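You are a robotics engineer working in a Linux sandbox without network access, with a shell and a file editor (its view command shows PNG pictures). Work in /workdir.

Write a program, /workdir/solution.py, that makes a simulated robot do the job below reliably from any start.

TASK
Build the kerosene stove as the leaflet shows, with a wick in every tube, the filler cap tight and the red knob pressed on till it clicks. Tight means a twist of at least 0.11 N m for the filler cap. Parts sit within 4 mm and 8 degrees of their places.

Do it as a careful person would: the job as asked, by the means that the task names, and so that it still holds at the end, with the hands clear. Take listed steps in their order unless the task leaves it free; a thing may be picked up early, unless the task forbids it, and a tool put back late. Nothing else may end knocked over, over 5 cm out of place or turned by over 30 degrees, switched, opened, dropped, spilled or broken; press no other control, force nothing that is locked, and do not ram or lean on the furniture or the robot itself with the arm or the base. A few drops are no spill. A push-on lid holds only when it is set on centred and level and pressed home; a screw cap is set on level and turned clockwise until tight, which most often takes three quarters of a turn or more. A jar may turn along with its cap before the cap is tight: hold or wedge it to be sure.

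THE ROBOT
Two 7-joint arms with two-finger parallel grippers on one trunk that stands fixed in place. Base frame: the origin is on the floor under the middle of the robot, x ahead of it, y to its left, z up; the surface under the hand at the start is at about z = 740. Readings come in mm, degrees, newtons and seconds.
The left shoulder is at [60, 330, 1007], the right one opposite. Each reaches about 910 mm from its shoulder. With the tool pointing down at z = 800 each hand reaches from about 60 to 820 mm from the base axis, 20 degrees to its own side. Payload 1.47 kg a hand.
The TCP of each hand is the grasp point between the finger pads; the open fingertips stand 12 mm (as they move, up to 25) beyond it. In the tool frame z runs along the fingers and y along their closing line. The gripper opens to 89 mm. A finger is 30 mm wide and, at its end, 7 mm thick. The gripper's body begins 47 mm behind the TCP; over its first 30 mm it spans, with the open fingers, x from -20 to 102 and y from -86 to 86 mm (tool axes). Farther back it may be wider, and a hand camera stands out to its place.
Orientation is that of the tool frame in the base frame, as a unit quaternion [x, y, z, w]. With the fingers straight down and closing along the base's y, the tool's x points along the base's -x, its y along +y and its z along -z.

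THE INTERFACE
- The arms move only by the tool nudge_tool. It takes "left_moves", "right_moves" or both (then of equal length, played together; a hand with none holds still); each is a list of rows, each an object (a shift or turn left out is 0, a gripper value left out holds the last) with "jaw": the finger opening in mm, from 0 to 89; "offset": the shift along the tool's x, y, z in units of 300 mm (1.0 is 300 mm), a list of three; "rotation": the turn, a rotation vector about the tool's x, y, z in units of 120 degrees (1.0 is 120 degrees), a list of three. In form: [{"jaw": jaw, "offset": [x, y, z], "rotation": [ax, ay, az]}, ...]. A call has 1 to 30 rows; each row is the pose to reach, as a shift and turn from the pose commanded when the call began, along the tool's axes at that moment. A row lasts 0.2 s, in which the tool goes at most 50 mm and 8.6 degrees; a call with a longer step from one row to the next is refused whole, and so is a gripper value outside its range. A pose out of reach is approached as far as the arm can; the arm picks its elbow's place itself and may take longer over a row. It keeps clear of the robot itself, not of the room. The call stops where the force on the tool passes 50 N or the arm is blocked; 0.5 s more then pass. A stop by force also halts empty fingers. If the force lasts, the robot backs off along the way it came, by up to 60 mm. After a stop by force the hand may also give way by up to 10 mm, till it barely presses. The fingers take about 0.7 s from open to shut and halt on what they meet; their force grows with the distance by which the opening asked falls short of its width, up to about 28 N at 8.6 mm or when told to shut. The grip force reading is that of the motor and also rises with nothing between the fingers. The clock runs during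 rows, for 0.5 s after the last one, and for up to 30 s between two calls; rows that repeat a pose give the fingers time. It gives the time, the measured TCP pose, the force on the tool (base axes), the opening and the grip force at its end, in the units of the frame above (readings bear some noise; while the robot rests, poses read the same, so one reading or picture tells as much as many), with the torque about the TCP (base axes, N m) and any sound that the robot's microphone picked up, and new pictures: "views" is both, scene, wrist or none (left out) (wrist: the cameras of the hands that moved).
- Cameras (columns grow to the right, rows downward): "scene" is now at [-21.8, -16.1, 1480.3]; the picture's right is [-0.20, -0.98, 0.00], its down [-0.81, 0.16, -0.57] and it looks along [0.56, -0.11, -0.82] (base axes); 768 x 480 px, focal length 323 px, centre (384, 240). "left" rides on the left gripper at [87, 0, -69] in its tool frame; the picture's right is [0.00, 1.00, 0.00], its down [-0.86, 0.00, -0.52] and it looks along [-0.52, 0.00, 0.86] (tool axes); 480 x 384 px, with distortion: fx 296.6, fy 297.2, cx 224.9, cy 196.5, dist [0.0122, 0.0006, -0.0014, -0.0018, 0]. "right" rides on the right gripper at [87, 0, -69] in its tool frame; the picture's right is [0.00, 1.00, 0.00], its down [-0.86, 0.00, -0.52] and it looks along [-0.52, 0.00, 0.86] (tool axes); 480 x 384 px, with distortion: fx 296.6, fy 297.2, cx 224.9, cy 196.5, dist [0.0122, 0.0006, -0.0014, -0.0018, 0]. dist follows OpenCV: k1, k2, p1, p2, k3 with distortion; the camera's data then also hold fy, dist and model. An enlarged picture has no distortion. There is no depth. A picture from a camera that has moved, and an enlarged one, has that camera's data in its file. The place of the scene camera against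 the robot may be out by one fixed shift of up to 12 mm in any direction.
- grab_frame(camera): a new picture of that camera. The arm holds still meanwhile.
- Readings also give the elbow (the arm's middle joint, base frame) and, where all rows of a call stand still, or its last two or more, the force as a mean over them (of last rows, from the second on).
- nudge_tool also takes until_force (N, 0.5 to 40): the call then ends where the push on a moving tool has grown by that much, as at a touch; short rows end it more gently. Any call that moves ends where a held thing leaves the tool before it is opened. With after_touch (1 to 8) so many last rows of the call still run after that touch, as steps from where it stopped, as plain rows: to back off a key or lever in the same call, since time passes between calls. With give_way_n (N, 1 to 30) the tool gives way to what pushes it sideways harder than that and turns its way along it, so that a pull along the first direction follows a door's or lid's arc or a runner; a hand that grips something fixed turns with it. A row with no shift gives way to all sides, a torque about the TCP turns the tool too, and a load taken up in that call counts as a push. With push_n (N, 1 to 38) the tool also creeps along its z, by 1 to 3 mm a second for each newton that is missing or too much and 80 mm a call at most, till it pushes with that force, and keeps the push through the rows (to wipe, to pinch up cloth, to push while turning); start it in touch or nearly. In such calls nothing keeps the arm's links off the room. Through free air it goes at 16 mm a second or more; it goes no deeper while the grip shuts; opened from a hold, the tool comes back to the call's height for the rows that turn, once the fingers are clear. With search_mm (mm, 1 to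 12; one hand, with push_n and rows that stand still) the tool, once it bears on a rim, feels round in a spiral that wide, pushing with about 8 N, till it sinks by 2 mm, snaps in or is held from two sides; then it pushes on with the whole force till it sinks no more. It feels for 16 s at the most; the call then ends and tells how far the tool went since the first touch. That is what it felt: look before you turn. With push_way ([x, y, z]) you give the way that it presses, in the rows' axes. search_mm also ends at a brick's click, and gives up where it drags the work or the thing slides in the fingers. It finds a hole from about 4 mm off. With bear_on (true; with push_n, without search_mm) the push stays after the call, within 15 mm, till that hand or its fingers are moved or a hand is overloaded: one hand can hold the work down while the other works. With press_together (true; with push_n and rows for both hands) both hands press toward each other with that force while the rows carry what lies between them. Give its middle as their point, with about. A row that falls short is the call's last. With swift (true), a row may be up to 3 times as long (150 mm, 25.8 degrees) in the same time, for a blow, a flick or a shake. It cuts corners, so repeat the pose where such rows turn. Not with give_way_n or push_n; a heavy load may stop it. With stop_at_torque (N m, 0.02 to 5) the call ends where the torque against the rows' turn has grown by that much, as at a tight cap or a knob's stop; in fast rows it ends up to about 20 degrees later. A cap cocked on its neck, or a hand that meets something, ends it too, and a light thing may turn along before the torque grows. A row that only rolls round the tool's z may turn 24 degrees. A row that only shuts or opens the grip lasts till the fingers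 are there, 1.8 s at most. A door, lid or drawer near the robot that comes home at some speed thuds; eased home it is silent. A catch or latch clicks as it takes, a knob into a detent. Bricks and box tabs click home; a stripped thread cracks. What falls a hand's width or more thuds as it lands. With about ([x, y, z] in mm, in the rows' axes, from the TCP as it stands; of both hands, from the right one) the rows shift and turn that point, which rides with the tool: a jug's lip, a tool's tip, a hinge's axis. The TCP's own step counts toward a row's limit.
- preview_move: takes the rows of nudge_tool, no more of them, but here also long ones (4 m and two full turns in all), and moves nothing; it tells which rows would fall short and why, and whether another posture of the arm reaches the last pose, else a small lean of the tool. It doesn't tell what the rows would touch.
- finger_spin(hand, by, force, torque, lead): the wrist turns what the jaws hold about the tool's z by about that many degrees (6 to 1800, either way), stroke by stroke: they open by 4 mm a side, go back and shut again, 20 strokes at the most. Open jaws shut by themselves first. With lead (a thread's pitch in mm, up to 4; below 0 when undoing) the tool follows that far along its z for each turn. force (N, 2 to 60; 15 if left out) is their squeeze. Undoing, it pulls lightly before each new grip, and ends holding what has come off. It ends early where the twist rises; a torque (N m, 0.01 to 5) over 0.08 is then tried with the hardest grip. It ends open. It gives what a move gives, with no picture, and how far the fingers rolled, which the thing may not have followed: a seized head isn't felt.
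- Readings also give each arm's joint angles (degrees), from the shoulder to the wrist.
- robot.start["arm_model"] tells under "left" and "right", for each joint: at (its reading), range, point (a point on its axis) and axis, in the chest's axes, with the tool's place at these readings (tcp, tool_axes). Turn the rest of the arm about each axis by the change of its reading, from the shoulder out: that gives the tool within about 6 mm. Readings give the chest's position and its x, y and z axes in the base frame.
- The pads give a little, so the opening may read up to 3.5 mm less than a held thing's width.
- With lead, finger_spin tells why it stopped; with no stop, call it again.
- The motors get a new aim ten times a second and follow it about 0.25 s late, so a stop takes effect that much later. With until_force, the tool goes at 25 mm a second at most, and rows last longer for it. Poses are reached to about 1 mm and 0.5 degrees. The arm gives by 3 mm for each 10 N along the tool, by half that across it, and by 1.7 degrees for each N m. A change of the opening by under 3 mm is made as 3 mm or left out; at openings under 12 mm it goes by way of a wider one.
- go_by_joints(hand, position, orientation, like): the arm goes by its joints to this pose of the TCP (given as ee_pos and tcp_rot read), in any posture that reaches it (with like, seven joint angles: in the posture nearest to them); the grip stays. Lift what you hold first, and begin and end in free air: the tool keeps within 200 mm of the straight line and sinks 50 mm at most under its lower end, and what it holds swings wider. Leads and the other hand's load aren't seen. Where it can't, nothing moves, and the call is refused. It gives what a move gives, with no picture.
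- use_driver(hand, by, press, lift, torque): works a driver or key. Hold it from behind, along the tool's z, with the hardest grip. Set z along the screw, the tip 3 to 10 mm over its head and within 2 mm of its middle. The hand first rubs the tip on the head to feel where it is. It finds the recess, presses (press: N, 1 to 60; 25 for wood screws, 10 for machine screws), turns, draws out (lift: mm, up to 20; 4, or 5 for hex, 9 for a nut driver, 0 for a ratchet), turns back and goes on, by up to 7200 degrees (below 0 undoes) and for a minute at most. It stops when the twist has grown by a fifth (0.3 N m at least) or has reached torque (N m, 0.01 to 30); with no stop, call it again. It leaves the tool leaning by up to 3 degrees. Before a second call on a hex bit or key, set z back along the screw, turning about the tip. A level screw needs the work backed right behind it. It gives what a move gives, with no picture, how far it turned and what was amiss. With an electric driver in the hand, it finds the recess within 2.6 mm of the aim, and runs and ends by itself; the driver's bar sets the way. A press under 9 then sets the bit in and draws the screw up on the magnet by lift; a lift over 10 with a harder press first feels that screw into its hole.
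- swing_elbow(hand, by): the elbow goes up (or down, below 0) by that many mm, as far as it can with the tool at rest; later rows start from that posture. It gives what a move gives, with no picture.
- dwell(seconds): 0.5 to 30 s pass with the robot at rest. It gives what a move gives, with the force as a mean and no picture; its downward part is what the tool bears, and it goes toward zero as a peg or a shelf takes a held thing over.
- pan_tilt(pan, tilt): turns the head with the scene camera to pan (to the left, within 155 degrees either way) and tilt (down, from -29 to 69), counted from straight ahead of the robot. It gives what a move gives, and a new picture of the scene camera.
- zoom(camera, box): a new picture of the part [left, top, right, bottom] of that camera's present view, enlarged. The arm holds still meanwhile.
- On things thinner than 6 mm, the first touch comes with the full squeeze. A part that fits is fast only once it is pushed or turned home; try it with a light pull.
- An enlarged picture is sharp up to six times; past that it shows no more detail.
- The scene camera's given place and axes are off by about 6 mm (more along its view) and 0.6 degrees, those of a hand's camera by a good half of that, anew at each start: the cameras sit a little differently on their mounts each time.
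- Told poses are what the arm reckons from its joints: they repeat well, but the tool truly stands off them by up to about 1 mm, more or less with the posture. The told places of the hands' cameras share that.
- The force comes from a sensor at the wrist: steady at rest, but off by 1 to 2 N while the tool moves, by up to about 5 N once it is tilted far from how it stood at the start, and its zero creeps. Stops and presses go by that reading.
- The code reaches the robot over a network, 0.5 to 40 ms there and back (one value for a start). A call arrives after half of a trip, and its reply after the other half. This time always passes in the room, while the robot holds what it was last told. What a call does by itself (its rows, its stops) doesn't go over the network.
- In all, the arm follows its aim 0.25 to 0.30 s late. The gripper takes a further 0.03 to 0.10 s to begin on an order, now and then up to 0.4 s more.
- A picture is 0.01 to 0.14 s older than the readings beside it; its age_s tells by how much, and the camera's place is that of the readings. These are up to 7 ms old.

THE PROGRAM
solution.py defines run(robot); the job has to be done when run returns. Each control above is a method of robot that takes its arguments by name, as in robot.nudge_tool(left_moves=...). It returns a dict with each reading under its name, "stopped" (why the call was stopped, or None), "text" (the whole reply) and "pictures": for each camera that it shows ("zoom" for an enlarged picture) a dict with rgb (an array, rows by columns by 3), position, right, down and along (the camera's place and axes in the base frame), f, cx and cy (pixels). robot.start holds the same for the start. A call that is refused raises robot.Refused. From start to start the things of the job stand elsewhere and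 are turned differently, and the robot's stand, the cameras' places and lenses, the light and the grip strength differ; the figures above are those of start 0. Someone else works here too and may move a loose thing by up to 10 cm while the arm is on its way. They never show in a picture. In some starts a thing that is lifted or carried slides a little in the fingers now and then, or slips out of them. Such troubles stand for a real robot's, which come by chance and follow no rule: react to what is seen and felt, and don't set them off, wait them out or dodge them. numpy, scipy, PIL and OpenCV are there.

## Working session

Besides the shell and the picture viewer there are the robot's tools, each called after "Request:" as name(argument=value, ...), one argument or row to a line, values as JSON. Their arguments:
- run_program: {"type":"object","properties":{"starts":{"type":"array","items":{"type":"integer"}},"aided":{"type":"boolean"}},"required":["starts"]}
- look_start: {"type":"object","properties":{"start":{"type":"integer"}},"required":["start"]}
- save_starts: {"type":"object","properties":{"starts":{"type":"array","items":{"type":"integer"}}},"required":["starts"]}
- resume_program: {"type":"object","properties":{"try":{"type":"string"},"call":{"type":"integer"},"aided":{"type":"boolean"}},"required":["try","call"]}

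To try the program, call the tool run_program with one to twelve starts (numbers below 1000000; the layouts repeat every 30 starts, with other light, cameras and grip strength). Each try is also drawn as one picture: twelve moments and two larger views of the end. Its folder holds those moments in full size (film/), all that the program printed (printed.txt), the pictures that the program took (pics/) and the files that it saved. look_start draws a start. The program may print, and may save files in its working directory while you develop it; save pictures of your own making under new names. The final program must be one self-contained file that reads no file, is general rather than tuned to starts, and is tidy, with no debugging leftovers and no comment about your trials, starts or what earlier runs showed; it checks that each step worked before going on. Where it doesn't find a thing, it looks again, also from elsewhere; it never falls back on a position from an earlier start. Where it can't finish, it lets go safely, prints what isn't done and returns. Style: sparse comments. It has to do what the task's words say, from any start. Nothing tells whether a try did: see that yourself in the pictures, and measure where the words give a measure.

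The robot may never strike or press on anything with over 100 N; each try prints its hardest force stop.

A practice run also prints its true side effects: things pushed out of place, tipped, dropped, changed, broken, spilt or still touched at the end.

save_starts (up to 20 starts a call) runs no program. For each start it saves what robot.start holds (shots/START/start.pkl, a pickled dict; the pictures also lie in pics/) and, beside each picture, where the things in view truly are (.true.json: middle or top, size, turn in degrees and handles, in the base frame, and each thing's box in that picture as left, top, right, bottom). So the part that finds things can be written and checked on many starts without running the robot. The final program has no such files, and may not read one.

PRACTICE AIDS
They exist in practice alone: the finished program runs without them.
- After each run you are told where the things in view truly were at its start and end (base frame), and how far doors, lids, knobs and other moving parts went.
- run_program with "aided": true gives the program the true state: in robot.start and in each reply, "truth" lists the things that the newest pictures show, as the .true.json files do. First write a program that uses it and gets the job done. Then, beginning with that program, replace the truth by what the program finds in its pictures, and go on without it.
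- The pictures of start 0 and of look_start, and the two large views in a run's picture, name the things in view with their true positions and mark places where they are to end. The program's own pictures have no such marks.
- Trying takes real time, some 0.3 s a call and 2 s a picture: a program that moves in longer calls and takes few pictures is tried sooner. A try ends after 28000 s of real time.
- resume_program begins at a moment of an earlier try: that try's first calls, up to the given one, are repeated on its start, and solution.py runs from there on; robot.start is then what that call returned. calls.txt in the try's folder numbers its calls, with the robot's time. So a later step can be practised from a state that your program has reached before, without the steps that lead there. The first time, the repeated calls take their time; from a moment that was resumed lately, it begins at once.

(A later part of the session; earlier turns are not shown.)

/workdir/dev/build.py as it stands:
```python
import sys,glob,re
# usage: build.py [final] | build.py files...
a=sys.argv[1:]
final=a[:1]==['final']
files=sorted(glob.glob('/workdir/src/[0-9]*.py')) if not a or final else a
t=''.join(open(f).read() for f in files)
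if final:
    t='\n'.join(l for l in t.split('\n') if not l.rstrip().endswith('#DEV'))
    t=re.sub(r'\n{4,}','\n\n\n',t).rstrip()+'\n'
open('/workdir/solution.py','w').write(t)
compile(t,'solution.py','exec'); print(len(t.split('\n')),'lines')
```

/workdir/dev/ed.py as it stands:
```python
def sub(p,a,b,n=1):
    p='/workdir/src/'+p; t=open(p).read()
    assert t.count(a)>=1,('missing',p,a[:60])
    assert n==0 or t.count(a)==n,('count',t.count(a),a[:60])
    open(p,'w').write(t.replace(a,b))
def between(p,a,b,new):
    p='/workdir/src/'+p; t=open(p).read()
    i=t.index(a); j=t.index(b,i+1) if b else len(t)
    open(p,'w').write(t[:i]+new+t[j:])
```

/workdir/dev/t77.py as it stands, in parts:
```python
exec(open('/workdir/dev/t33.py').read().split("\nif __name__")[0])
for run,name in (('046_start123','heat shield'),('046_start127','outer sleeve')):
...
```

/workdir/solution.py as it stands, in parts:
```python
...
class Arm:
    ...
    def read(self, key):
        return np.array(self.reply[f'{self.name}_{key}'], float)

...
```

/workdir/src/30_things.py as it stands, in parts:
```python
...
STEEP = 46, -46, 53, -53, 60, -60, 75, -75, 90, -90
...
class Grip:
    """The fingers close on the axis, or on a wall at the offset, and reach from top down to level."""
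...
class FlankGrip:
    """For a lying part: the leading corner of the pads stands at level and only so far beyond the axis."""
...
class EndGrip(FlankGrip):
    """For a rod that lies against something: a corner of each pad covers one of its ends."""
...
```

```bash
cd /workdir; sed -n 255,422p src/60_build.py
```

```text
        odd = 0.007 * (np.r_[change[:3, 3], turn_of(change)] / np.maximum(wide if loose else close, 0.5)) ** 2
        if change[2, 3] < 0:
            odd[2] = min(odd[2], 0.13 if kind.slender else 0.06)
        unfelt = min(0.02 * abs(arm.pose[2, 3] - fit.pose[2, 3] - arm.felt), 0.2) if arm.felt else 0
        return fit.quality() - odd.sum() - unfelt

    log('  slides', [(round(f.quality(), 2), round(float(worth(f)), 2)) for f in fits])  #DEV
    best = max(fits, key=worth)
    if best.quality() > 0.65:
        return best
    starts = [axes @ shift(z=-slid) @ turn(y=angle) @ inverse(axes) for slid in (0, 8, 16) for angle in (0, 9, -9)]
    swung = max((Fit(kind.shape, start @ taken, axes, [2.5, 1.5, 4, 0.5, 4, 0], views, others).search().refine()
                 for start in starts), key=Fit.quality)
    return swung if swung.quality() > max(0.7, best.quality() + 0.2) else best


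class Builder:
    def __init__(self, robot):
        self.bench = Bench(robot)
        self.mishaps = Trouble, robot.Refused, ValueError
        self.part = None
        self.failures = self.searches = self.shoved = self.stuck = 0
        self.clicked = False

    # -- the order of things

    def build(self):
        for arm in self.bench.arms:
            with contextlib.suppress(*self.mishaps):
                arm.move(arm.within_reach(shift(z=max(0, 1130 - arm.aim[2, 3])) @ arm.aim))
                arm.untwist()
        self.persist(self.bench.get_bearings)
        for kind in (KINDS[name] for name in STEPS):
            while self.free_seats(kind):
                self.persist(functools.partial(self.mount, kind), kind)

    def persist(self, step, kind=None):
        """Does a step; after a mishap it gets clear, looks again and has another go."""
        self.part, self.searches, self.shoved, self.stuck = None, 0, 0, 0
        for self.failures in range(9):
            log(f'==== {kind and kind.name} go {self.failures} t {self.robot_time():.0f} cpu {time.process_time():.0f}')  #DEV
            try:
                if self.failures:
                    self.recover(kind)
                return step()
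            except self.mishaps as trouble:
                log('TROUBLE', trouble, '' if isinstance(trouble, Trouble) else __import__('traceback').format_exc())  #DEV
                print(f'Trying again: {trouble}.')
        raise Hopeless('it failed again and again')

    def get_clear(self, keep_load):
        for arm in self.bench.arms:
            if arm.aim[2, 3] < 1040:
                arm.feel(arm.within_reach(shift(z=55) @ arm.aim), 8, 12)
            if arm.load and not keep_load:
                self.put_aside(arm)
            if not arm.load and arm.width < 20:
                arm.jaws(30)

    def recover(self, kind):
        """Gets the hands clear and finds out where the part in work has got to."""
        bench, part = self.bench, self.part
        self.get_clear(keep_load=self.failures % 2)
        if kind is None:
            return
        bench.find_tank(bench.look_over_table())
        if any(arm.load for arm in bench.arms):
            return
        seat, spot = self.free_seats(kind)[0], part and part.middle
        point = carry(bench.tank.pose @ seat, kind.height / 2 * UP)
        at_seat = part is not None and norm(spot[:2] - point[:2]) < 40
        if part in bench.loose and (at_seat or self.failures > 1):
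            bench.loose.remove(part)
        if at_seat and self.seen_seated(part, seat, bench.look_round(point, 65 + 0.7 * kind.radius)):
            bench.loose.append(part)
        else:
            bench.survey([kind], spot)
            self.searches += bench.missing(kind) == len(self.free_seats(kind))
            if self.searches > 1:
                raise Hopeless(f'the {kind.name} is nowhere to be seen')

    def finish(self):
        """Lets go, clears the hands away and says what is left to do."""
        with contextlib.suppress(*self.mishaps):
            self.get_clear(keep_load=False)
        for arm in self.bench.arms:
            with contextlib.suppress(*self.mishaps):
                self.bench.park(arm)
        fitted = [part.kind.name for part in self.bench.fitted]
        undone = {name: KINDS[name].count - fitted.count(name) for name in STEPS}
        undone = [f'{count} x {name}' for name, count in undone.items() if count]
        print(f'Not done: {", ".join(undone)}.' if undone else 'The stove is built.')

    def seats(self, kind):
        """Where the parts of a kind belong, in the tank's frame."""
        def fitted(name):
            return [part.seat for part in self.bench.fitted if part.kind.name == name]

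        if kind.name == 'flame spreader':
            return [shift(*carry(fitted('inner sleeve')[0], 85 * UP)[:2], 148)]
        if kind.name == 'pot ring':
            tips = np.array([carry(seat, 130 * UP)[:2] for seat in fitted('leg')])
            middle = tips.mean(0)
            return [shift(*middle, 180) @ turn(z=np.angle((((tips - middle) @ [1, 1j]) ** 3).sum(), deg=True) / 3)]
        radius, angles, z = {
            'red knob': (RIM_CIRCLE, [0], 65), 'filler cap': (RIM_CIRCLE, [NECK_ANGLE], CAP_ON),
            'wick': (WICK_CIRCLE, TUBE_ANGLES, 71), 'inner sleeve': (0, [0], 71), 'outer sleeve': (0, [0], 63),
            'heat shield': (0, [0], 55), 'leg': (LEG_CIRCLE, SOCKET_ANGLES, 55)}[kind.name]
        return [shift(*polar(radius, angle), z) for angle in angles]

    def free_seats(self, kind):
        """The farthest first."""
        taken = [part.seat for part in self.bench.fitted if part.kind is kind]
        free = [seat for seat in self.seats(kind) if all(norm(seat[:2, 3] - other[:2, 3]) > 10 for other in taken)]
        return sorted(free, key=lambda seat: -(self.bench.tank.pose @ seat)[0, 3])

    def mount(self, kind):
        """Fits one more part of a kind."""
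        bench = self.bench
        placed = [part for part, seat in itertools.product(bench.loose, self.free_seats(kind))
                  if part.kind is kind and self.sits(part.pose, seat) and (self.clicked or kind.name != 'red knob')]
        self.part = part = placed[0] if placed else self.place(kind, self.free_seats(kind)[0])
        if kind.name == 'filler cap':
            self.tighten(part)
        part.seat = inverse(bench.tank.pose) @ part.pose
        bench.loose.remove(part)
        bench.fitted.append(part)

    def place(self, kind, seat):
        held = [arm for arm in self.bench.arms if arm.load]
        arm = held[0] if held else self.fetch(kind, self.bench.tank.pose @ seat)
        seat = self.deliver(arm, seat)
        if kind.name == 'red knob':
            self.press_home(arm)
        part = self.let_go(arm)
        self.check_seated(arm, part, seat)
        return part

    # -- picking up and setting aside

    def fetch(self, kind, seat):
        """Picks a part up so that it can go on its seat; gives the arm that holds it."""
        for _ in range(7):
            parts = [part for part in self.bench.loose if part.kind is kind]
            if not parts:
                raise Trouble(f'no {kind.name} is to be seen')
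            for self.part in sorted(parts, key=lambda part: (part.in_holder, norm(part.pose[:2, 3] - seat[:2, 3]))):
                planner = Planner(self.bench, self.part)
                plan = planner.choose(seat, self.failures // 2)
                if plan:
                    break
            if self.part.stray and (not plan or self.failures > 2 + self.shoved) and self.shove(planner):
                continue
            if not plan:
                raise Trouble(f'no hand can bring the {kind.name} to its place')
            arm, part = plan.arm, self.part
            part.pose = plan.pose
            self.bench.travel(arm, withdrawn(kind, part.pose, plan.grip, part.pose @ plan.take), plan.opening)
            self.bench.refit(part, arm)
            if planner.taking(arm, part.pose, plan.grip, plan.take)[0] < np.inf:
                self.pick_up(part, plan)
                if not plan.stopover:
                    return arm
                self.set_down(arm, plan.put)
        raise Trouble(f'there is no room to take the {kind.name}')

    def shove(self, planner):
        """Pushes a part out of a tight place and looks where it has got to; tells whether there was a way."""
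```

```bash
cd /workdir; cp -r src src_bak_1655; diff src_bak_1620/30_things.py src/30_things.py | head -150; sed -n 115,150p src/30_things.py
```

```text
131,132c131,132
<          (Grip(14, 103, 125), FlankGrip(14, 85, 4.5), FlankGrip(14, 112, 4.5, 28)), (45,), 30, 16,
<          count=3, holder=LEG_HOLDER, telltale=LEG_PIN),
---
>          (Grip(14, 96, 125), Grip(14, 103, 125, cost=8), FlankGrip(14, 85, 4.5), FlankGrip(14, 112, 4.5, 28)),
>          (45,), 30, 16, count=3, holder=LEG_HOLDER, telltale=LEG_PIN),
134,135c134,136
<          (Grip(10, 36, 53), FlankGrip(10, 45, 2.5), FlankGrip(10, 35, 2.5, 25), EndGrip(52, 26, 2.5, 40, (1, -1)),
<           FlankGrip(10, 14, 2.5, 30, STEEP[4:]), FlankGrip(10, 7, 2.5, 45, STEEP[4:])),
---
>          (Grip(10, 29, 53), Grip(10, 36, 53, cost=8), FlankGrip(10, 45, 2.5), FlankGrip(10, 35, 2.5, 25),
>           EndGrip(52, 26, 2.5, 40, (1, -1)), FlankGrip(10, 14, 2.5, 30, STEEP[4:]),
>           FlankGrip(10, 7, 2.5, 45, STEEP[4:])),
216a218
>         self.middle = np.r_[self.xy.mean((0, 1)), TABLE]
241c243
<             scale = view.scale(np.r_[self.xy.mean((0, 1)), TABLE])
---
>             scale = view.scale(self.middle)
249a252,266
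>     def clutter(self, heights, known, size):
>         """At each height, how many new edges that no known thing accounts for show within that distance."""
>         totals = np.zeros((len(heights),) + self.xy.shape[:2] + (2,), np.float32)
>         for view in self.views:
>             scale, free = view.scale(self.middle), view.free.copy()
>             for perforated in (thing for thing in known if thing.shape.holes):
>                 cv2.fillConvexPoly(free, cv2.convexHull(np.int32(view.project(perforated.cloud))), 0)
>             edges = norm(grain_of(view.blurred(0.8), 1.0)) * (view.unexplained(known, min(scale, 3)) & free > 0)
>             density = np.sqrt(cv2.GaussianBlur(edges, (0, 0), size * min(scale, 3)))
>             image = np.dstack([density * view.free, view.free]) * np.float32(min(scale, 1.5) / 255)
>             for total, z in zip(totals, heights):
>                 total += self.flatten(view, image, z)
>         novelty = [cv2.GaussianBlur(self.novelty(z), (0, 0), 0.6 * size / self.step) for z in heights]
>         return totals[..., 0] / (totals[..., 1] + 0.5) * novelty
> 
313a331,349
> 
> 
> def leaning_guesses(kind, area, floors, known):
>     """Likely parts at any lean, fitted from many sides where the views show something unknown."""
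>     heights = np.arange(floors[0] + min(kind.radius, kind.height / 2), floors[-1] + kind.span, 4 + 0.3 * kind.span)
>     clutter, guesses = area.clutter(heights, known, kind.span / 2), []
>     turns = [turn(z=angle) @ turn(y=tip) for tip, step in ((0, 360), (30, 60), (60, 36), (90, 30))
>              for angle in range(0, 180 if tip == 90 else 360, step)]
>     for _, cell in itertools.islice(area.peaks(4 * clutter.max(0), kind.span), 7):
>         spot = np.r_[area.xy[cell], heights[clutter[:, cell[0], cell[1]].argmax()]]
>         others = [thing for thing in known if norm(thing.pose[:2, 3] - spot[:2]) < 260]
>         views = nearest_views(area.views, spot, 12, others)
>         views = [view for i, view in enumerate(views) if all(norm(view.eye - v.eye) > 30 for v in views[:i])][:4]
>         fits = [Fit(kind.shape, axes @ shift(z=-kind.height / 2), axes, [0.45 * kind.span] * 3 + [10, 10, 0],
>                     views, others).search() for axes in shift(*spot) @ turns]
>         found = [(fit.quality(), Part(kind, fit.pose, stray=True)) for fit in fits
>                  if kind.shape.lowest(fit.pose) > TABLE - 8]
>         guesses += sorted(found, key=lambda guess: -guess[0])[:2]
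>     return guesses


STOVE = Kind('tank', TANK, GREEN, ((GREEN, 1, 88, (50,)), (GREEN, -0.5, 45, (66,)), (GREEN, -0.3, 130, (45,))),
             period=360)
KINDS = {kind.name: kind for kind in (
    Kind('heat shield', SHIELD, GREEN, ((GREEN, 1, 70, (40, 70, 100)), (GREEN, -0.5, 95, (70,))),
         (Grip(3.7, 101, 115, 72.3),), (138, 45), 8, 4, reversible=True, tipping=4),
    Kind('pot ring', RING, DARK, ((DARK, 1, 85, (7,)), (DARK, -0.6, 42, (7,)), (DARK, -0.4, 122, (7,))),
         (Grip(4.6, 4.5, 15, 67.5),), (55, 28), 13, 4, tipping=1, period=120),
    Kind('outer sleeve', OUTER, DARK, ((DARK, 1, 54, (25, 55, 85)), (DARK, -0.8, 80, (30, 80))),
         (Grip(4.5, 82, 100, 56.7),), (130, 72), 8, 4, reversible=True, tipping=5),
    Kind('inner sleeve', INNER, DARK, ((DARK, 1, 26, (20, 45, 75)), (DARK, -0.8, 50, (20, 70))),
         (Grip(63, 60, 85), Grip(7, 68, 85, 29, 25), FlankGrip(63, 72, 10)), (70,), 8, 4, reversible=True, tipping=9),
    Kind('flame spreader', SPREADER, GREY, ((GREY, 1, 24, (14,)), (GREY, -0.8, 47, (12,))),
         (Grip(17.7, 14, 26),), (23,), 8, 4, tipping=5),
    Kind('leg', LEG, NEUTRAL, ((BROWN, 0.5, 9, (15, 28)), (GREY, 0.5, 0, (65, 90, 115))),
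         (Grip(14, 96, 125), Grip(14, 103, 125, cost=8), FlankGrip(14, 85, 4.5), FlankGrip(14, 112, 4.5, 28)),
         (45,), 30, 16, count=3, holder=LEG_HOLDER, telltale=LEG_PIN),
    Kind('wick', WICK, NEUTRAL, ((BROWN, 0.6, 9, (10, 18)), (PALE, 0.4, 0, (40, 52))),
         (Grip(10, 29, 53), Grip(10, 36, 53, cost=8), FlankGrip(10, 45, 2.5), FlankGrip(10, 35, 2.5, 25),
          EndGrip(52, 26, 2.5, 40, (1, -1)), FlankGrip(10, 14, 2.5, 30, STEEP[4:]),
          FlankGrip(10, 7, 2.5, 45, STEEP[4:])),
         (45,), 30, 21, count=10, holder=WICK_HOLDER, reversible=True),
    Kind('red knob', KNOB, RED, ((RED, 1, 6, (12,)), (RED, -0.5, 24, (12,))),
         (Grip(27, 4, 21), Grip(27, 11, 21, cost=10), FlankGrip(27, 18, 10), FlankGrip(27, 25, 10, 25, STEEP),
          FlankGrip(27, 25, 6, 35, STEEP[4:])),
         (26,), 11, 4, telltale=KNOB_HOLE, tipping=14),
    Kind('filler cap', CAP, BRASS, ((BRASS, 1, 8, (9,)), (BRASS, -0.8, 26, (9,))),
         (Grip(30, 3, 16), Grip(30, 8, 16, cost=15), FlankGrip(30, 18, 12),
          FlankGrip(30, 22, 7, 35, STEEP[4:])),
         (19,), 4, 2.5, telltale=CAP_HOLE, tipping=14))}


@dataclass(eq=False)
class Thing:
    shape: Shape
```

```bash
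cd /workdir; python3 - <<'E'
import sys
sys.path.insert(0,'/workdir/dev')
from ed import *
sub('30_things.py','''         (Grip(10, 29, 53), Grip(10, 36, 53, cost=8), FlankGrip(10, 45, 2.5), FlankGrip(10, 35, 2.5, 25),
          EndGrip(52, 26, 2.5, 40, (1, -1)), FlankGrip(10, 14, 2.5, 30, STEEP[4:]),
          FlankGrip(10, 7, 2.5, 45, STEEP[4:])),
''','''         (Grip(10, 36, 53), FlankGrip(10, 45, 2.5), FlankGrip(10, 35, 2.5, 25), EndGrip(52, 26, 2.5, 40, (1, -1)),
          FlankGrip(10, 14, 2.5, 30, STEEP[4:]), FlankGrip(10, 7, 2.5, 45, STEEP[4:])),
''')
E
python3 dev/build.py final; awk 'length>120' solution.py; grep -n "DEV\|truth\|open(\|pickle\|log(" solution.py; wc solution.py; python3 -c "import ast;ast.parse(open('solution.py').read())"; cp solution.py dev/final_052.py; sed -n 1,290p solution.py
```

```text
2395 lines
399:        logs = 2 * np.log(self.blurred(1.0) + 0.03)
  2394  14490 119117 solution.py
"""Assembles the kerosene stove in the leaflet's order. Units: mm, degrees, N, N m."""
import contextlib
import functools
import itertools
from dataclasses import dataclass, replace

import cv2
import numpy as np
from scipy.spatial import ConvexHull, cKDTree
from scipy.spatial.transform import Rotation

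TABLE = 740.0
BOARD, SHELF = TABLE + 9.0, TABLE + 55.0
UP = np.array([0.0, 0.0, 1.0])


class Trouble(Exception):
    """A step did not work."""


class Hopeless(Exception):
    """Another go would not help."""


# ---------------------------------------------------------------- poses (4 x 4)

def shift(x=0.0, y=0.0, z=0.0):
    pose = np.eye(4)
    pose[:3, 3] = x, y, z
    return pose


def turn(x=0.0, y=0.0, z=0.0):
    pose = np.eye(4)
    pose[:3, :3] = cv2.Rodrigues(np.radians([x, y, z], dtype=float))[0]
    return pose


def motion(change):
    return shift(*change[:3]) @ turn(*change[3:])


def turn_of(pose):
    return Rotation.from_matrix(pose[:3, :3]).as_rotvec(degrees=True)


def inverse(pose):
    return np.linalg.inv(pose)


def row_count(a, b, speed):
    """How many rows the step from a to b is worth, at that many mm a row."""
    return max(norm(b[:3, 3] - a[:3, 3]) / speed, norm(turn_of(inverse(a) @ b)) / 7.8, 1e-6)


def carry(pose, points):
    return np.asarray(points) @ pose[:3, :3].T + pose[:3, 3]


def norm(vectors):
    return np.linalg.norm(vectors, axis=-1)


def polar(radius, angle):
    return radius * np.cos(np.radians(angle)), radius * np.sin(np.radians(angle))


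def lean(pose):
    """Angle between the pose's z axis and the vertical."""
    return float(np.degrees(np.arccos(np.clip(pose[2, 2], -1, 1))))


def slant(tool):
    """Angle by which a tool points away from straight down."""
    return 180 - lean(tool)


def heading(pose):
    return np.degrees(np.arctan2(-pose[0, 1], pose[1, 1]))


def tool_down(yaw, tilt=0.0):
    """Tool orientation; a tilt above 0 swings the fingers toward the camera's side."""
    return turn(z=yaw) @ turn(y=180 + tilt)


# ---------------------------------------------------------------- shapes

def circle(x, y, radius, z, count):
    angle = (np.arange(count) + 0.5) * 2 * np.pi / count
    cos, sin = np.cos(angle), np.sin(angle)
    return np.stack([x + radius * cos, y + radius * sin, z + 0 * cos], 1), np.stack([-sin, cos, 0 * cos], 1)


def segment(start, end, count):
    start, way = np.array(start, float), np.subtract(end, start)
    return start + np.outer((np.arange(count) + 0.5) / count, way), np.tile(way / norm(way), (count, 1))


class Shape:
    """Upright tubes (x, y, radius, bore, bottom, top) and the edges that show in a picture:
    rims (x, y, radius, z), the sides of walls (x, y, radius, bottom, top) and lines (start, end).
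    Holes is the size of the dots on a perforated one."""

    def __init__(self, tubes=(), rims=(), walls=(), lines=(), holes=0.0):
        self.tubes, self.rims, self.walls, self.lines = list(tubes), list(rims), list(walls), list(lines)
        self.holes = holes

    def __add__(self, other):
        return Shape(self.tubes + other.tubes, self.rims + other.rims, self.walls + other.walls,
                     self.lines + other.lines)

    def around(self, radius, angles):
        """Copies of a round shape on a circle."""
        spots = [polar(radius, angle) for angle in angles]
        return Shape(*([spot + row[2:] for spot in spots for row in rows]
                       for rows in (self.tubes, self.rims, self.walls)))

    def moved(self, x, y, z):
        """A round shape in another place."""
        return Shape([(x, y, r, bore, bottom + z, top + z) for _, _, r, bore, bottom, top in self.tubes],
                     [(x, y, r, height + z) for _, _, r, height in self.rims],
                     [(x, y, r, bottom + z, top + z) for _, _, r, bottom, top in self.walls])

    def edges(self, eye, spacing):
        """Points and tangents of the edges that the shape does not hide from the eye."""
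        def count(length, least):
            return int(np.clip(length / spacing, least, 90))

        curves = [circle(x, y, r, z, count(2 * np.pi * r, 8)) for x, y, r, z in self.rims]
        curves += [segment(a, b, count(norm(np.subtract(a, b)), 1)) for a, b in self.lines]
        for x, y, r, bottom, top in self.walls:
            toward = np.degrees(np.arctan2(eye[1] - y, eye[0] - x))
            half = np.degrees(np.arccos(min(1, r / np.hypot(eye[0] - x, eye[1] - y))))
            for dx, dy in (polar(r, toward + half), polar(r, toward - half)):
                curves.append(segment((x + dx, y + dy, bottom), (x + dx, y + dy, top), count(top - bottom, 2)))
        points, tangents = (np.vstack(rows) for rows in zip(*curves))
        shown = ~self.hides(points, eye)
        return points[shown], tangents[shown]

    def hides(self, points, eye, grow=-0.2):
        if not self.tubes:
            return np.zeros(len(points), bool)
        x, y, radius, bore, bottom, top = np.array(self.tubes, float).T
        ray = eye - points
        length = norm(ray)[:, None]
        dx, dy, dz = (ray / length + 1e-9).T[..., None]
        px, py, pz = points[:, :1] - x, points[:, 1:2] - y, points[:, 2:]
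        low, high = np.sort([(bottom - grow - pz) / dz, (top + grow - pz) / dz], 0)
        low, high = np.maximum(low, 0), np.minimum(high, length)
        a, b, c = dx * dx + dy * dy, px * dx + py * dy, px * px + py * py

        def inside(r):
            root = np.sqrt(np.maximum(b * b - a * (c - r * r), 0))
            return np.maximum(np.minimum((root - b) / a, high) - np.maximum((-root - b) / a, low), 0)

        return (inside(radius + grow) - inside(np.maximum(bore - grow, 0)) * (bore > 0) > 0.3).any(1)

    def distance(self, points):
        if not self.tubes:
            return np.full(len(points), np.inf)
        x, y, radius, bore, bottom, top = np.array(self.tubes, float).T
        off = np.hypot(points[:, :1] - x, points[:, 1:2] - y)
        across = np.maximum(off - radius, np.where(bore > 0, bore - off, -np.inf))
        along = np.maximum(bottom - points[:, 2:], points[:, 2:] - top)
        return np.where((across > 0) & (along > 0), np.hypot(across, along), np.maximum(across, along)).min(1)

    def lowest(self, pose):
        ends = carry(pose, [[(x, y, bottom), (x, y, top)] for x, y, _, _, bottom, top in self.tubes])
        return (ends[..., 2].min(1) - np.array(self.tubes)[:, 2] * norm(pose[2, :2])).min()

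    def cloud(self):
        """Points on the surface, for keeping clear of it."""
        rings = [segment(a, b, int(norm(np.subtract(a, b)) / 6) + 1)[0] for a, b in self.lines]
        for x, y, radius, bore, bottom, top in self.tubes:
            profile = [(r, top) for r in np.arange(radius, bore - 0.1, -9)] + [(bore, top)]
            profile += [(radius, z) for z in np.arange(top - 12, bottom, -12)] + [(radius, 0)] * int(bottom == 0)
            rings += [circle(x, y, r, z, int(np.clip(2.5 * r, 1, 20 + 0.8 * r)))[0] for r, z in profile]
        return np.vstack(rings)


def tube(radius, bottom, top, bore=0.0, rims=(), wall=None):
    return Shape([(0, 0, radius, bore, bottom, top)], [(0, 0) + rim for rim in rims],
                 [(0, 0, radius) + wall] if wall else [])


def sleeve(radius, height, wall, holes=0.0):
    bore = radius - wall
    rims = [(0, 0, r, z) for r in (radius, bore) for z in (height, 0)]
    return Shape([(0, 0, radius, bore, 0, height)], rims, [(0, 0, radius, 0, height)], holes=holes)


def fins(angles):
    shape = Shape()
    for angle in angles:
        corners = carry(turn(z=angle), [[69.5, -3, 26], [103.3, -3, 26], [103.3, 3, 26], [69.5, 3, 26]])
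        shape += Shape(lines=zip(corners, np.roll(corners, 1, 0)))
        for radius in range(72, 103, 4):
            shape += tube(2.8, 0, 26).around(radius, [angle])
    return shape


WICK_CIRCLE, RIM_CIRCLE, LEG_CIRCLE = 44.0, 94.0, 95.0
TUBE_ANGLES, SOCKET_ANGLES, NECK_ANGLE = range(0, 360, 36), (60, 180, 300), 120

TANK = (tube(110.5, 0, 52, rims=[(111.2, 52)]) + tube(107, 52, 55) + tube(68.3, 55, 63, rims=[(68.3, 63)])
        + tube(53, 63, 71, rims=[(53.1, 71)]) + tube(26.5, 71, 79, rims=[(26.5, 79)])
        + tube(7.8, 71, 100, 6.0, [(7.7, 100), (5.6, 99)], (74, 98)).around(WICK_CIRCLE, TUBE_ANGLES)
        + tube(10.9, 55, 85, 8, [(11, 85), (7.15, 83)], (62, 83)).around(LEG_CIRCLE, SOCKET_ANGLES)
        + (tube(10.8, 61, 71, 7.9, [(10.8, 71), (7.9, 71)]) + tube(14, 55, 61, rims=[(14, 61)])
           ).around(RIM_CIRCLE, [NECK_ANGLE])
        + (tube(8, 55, 65, rims=[(8, 65)], wall=(57, 64)) + tube(3.5, 65, 75, wall=(66, 73))).around(RIM_CIRCLE, [0]))
KNOB = (tube(13, 0, 13, rims=[(13, 0)], wall=(1, 12)) + tube(11.6, 21, 23, rims=[(11.6, 23)])
        + tube(13.8, 13, 21, rims=[(13.8, 13), (13.8, 21)], wall=(13.5, 20.5)))
KNOB_HOLE = tube(13, 0, 21, rims=[(4, 0)])
CAP = tube(15.1, 0, 16, rims=[(15.05, 16), (15.2, 0)], wall=(1, 14))
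CAP_HOLE = tube(15.1, 0, 16, rims=[(11.8, 0)])
WICK = tube(5, 0, 52.4, rims=[(4.4, 52.4), (4.9, 2)], wall=(2, 51))
WICK_HOLDER = tube(11.2, 0, 18.4, rims=[(11.2, 18.4), (11.2, 0)], wall=(1, 17))
LEG_PIN = tube(7, 0, 125) + tube(3.9, 125, 131.5, wall=(126, 131.5)) + tube(1.5, 131.5, 138, rims=[(1.5, 138)])
LEG = LEG_PIN + Shape(rims=[(0, 0, 6.8, 125), (0, 0, 7, 1)], walls=[(0, 0, 7, 2, 124)])
LEG_HOLDER = tube(13.2, 0, 30, rims=[(13.2, 30), (13.2, 0)], wall=(1, 29))
INNER, OUTER, SHIELD = sleeve(31.5, 85, 2.5, 4.5), sleeve(58, 100, 2.5, 4.5), sleeve(73.5, 115, 2.3)
SPREADER = tube(35, 8, 10.4, rims=[(35, 10.4)]) + tube(26, 0, 8) + tube(8.8, 10.4, 25, 0, [(8.6, 25)], (12, 24))
RING = (tube(107.6, 0, 2.3, 65.9, [(107.6, 2), (66.1, 0)]) + tube(69.4, 2.3, 15.2, 65.7, [(69.4, 15.2), (65.7, 15.2)])
        + Shape(rims=[polar(LEG_CIRCLE, a) + (5, 2) for a in (0, 120, 240)]) + fins((60, 180, 300)))
# Stands in for a dropped part that lies on top of the stove.
COVER = tube(125, 165, 215, rims=[(125, 215)])


def sheet(lines):
    """Lines (across, up, across, up) on the leaflet, which leans back from its foot."""
    return Shape(lines=[carry(turn(y=30), [[0, a, b], [0, c, d]]) for a, b, c, d in lines])


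LEAFLET = sheet([(-210, up, 210, up) for up in (1, 95, 183, 270, 300)] + [(y, 0, y, 300) for y in (-210, 210)]
                + [(101, 8, 101, 270), (0, 95, 0, 270), (-101, 95, -101, 270), (-52, 8, -52, 95)])
LEAFLET_BULK = (sheet([(-212, up, 212, up) for up in range(0, 306, 8)])
                + Shape(lines=[([x, y, 0], [x, y, min(x, 300 - x) * 1.73]) for y in (-212, 212)
                               for x in range(10, 300, 10)]))


LINK_RADIUS = 65.0


def fingertip(width):
    """How far the fingertips stand beyond the TCP."""
    return np.sqrt(55 ** 2 - (width / 2 - 10) ** 2) - 30.7


@functools.lru_cache(maxsize=256)
def hand_boxes(width):
    """The hand as boxes in the tool frame: their middles and half sizes."""
    tip, inner = fingertip(width), width / 2
    knuckle = 56 + width / 3
    finger = [(15.7, inner, inner + 6.5, tip - 40, tip), (8, inner, inner + 13, tip - 45, tip - 7),
              (12, inner, inner + 22, tip - 53, tip - 38), (19, 0, knuckle - 14, tip - 64, tip - 48),
              (19, 0, knuckle, tip - 95, tip - 58)]
    boxes = [(-x, x, side * y0, side * y1, z0, z1) for x, y0, y1, z0, z1 in finger for side in (1, -1)]
    boxes += [(-37, 37, -52, 52, -170, -56), (-57, -30, -25, 25, -125, -78), (72, 111, -15, 15, -104, -61),
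              (30, 95, -10, 10, -135, -90), (-52, 52, -52, 52, -300, -150)]
    bounds = np.array(boxes, float).reshape(-1, 3, 2)
    return bounds.mean(2), np.abs(bounds[..., 1] - bounds[..., 0]) / 2


def hand_distance(pose, width, points):
    middle, half = hand_boxes(round(width))
    local = carry(inverse(pose), points)
    local = local[(local > (middle - half).min(0) - 25).all(1) & (local < (middle + half).max(0) + 25).all(1)]
    outside = np.abs(local[:, None] - middle) - half
    return (norm(np.maximum(outside, 0)) + np.minimum(outside.max(2), 0)).min(initial=25)


def hand_hides(pose, width, points, eye):
    middle, half = hand_boxes(round(width))
    local, eye = carry(inverse(pose), points), carry(inverse(pose), eye)
    apart = (np.abs(eye - middle) > half + 12).any(1)
    middle, half = middle[apart], half[apart] + 0.5
    ray = (eye - local + 1e-9)[:, None]
    near, far = np.sort([(middle - half - local[:, None]) / ray, (middle + half - local[:, None]) / ray], 0)
    return (np.minimum(far.min(2), 1) - np.maximum(near.max(2), 0) > 0.01).any(1)


# ---------------------------------------------------------------- pictures

GRAIN_UNIT = 10000


def told_pose(picture):
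```

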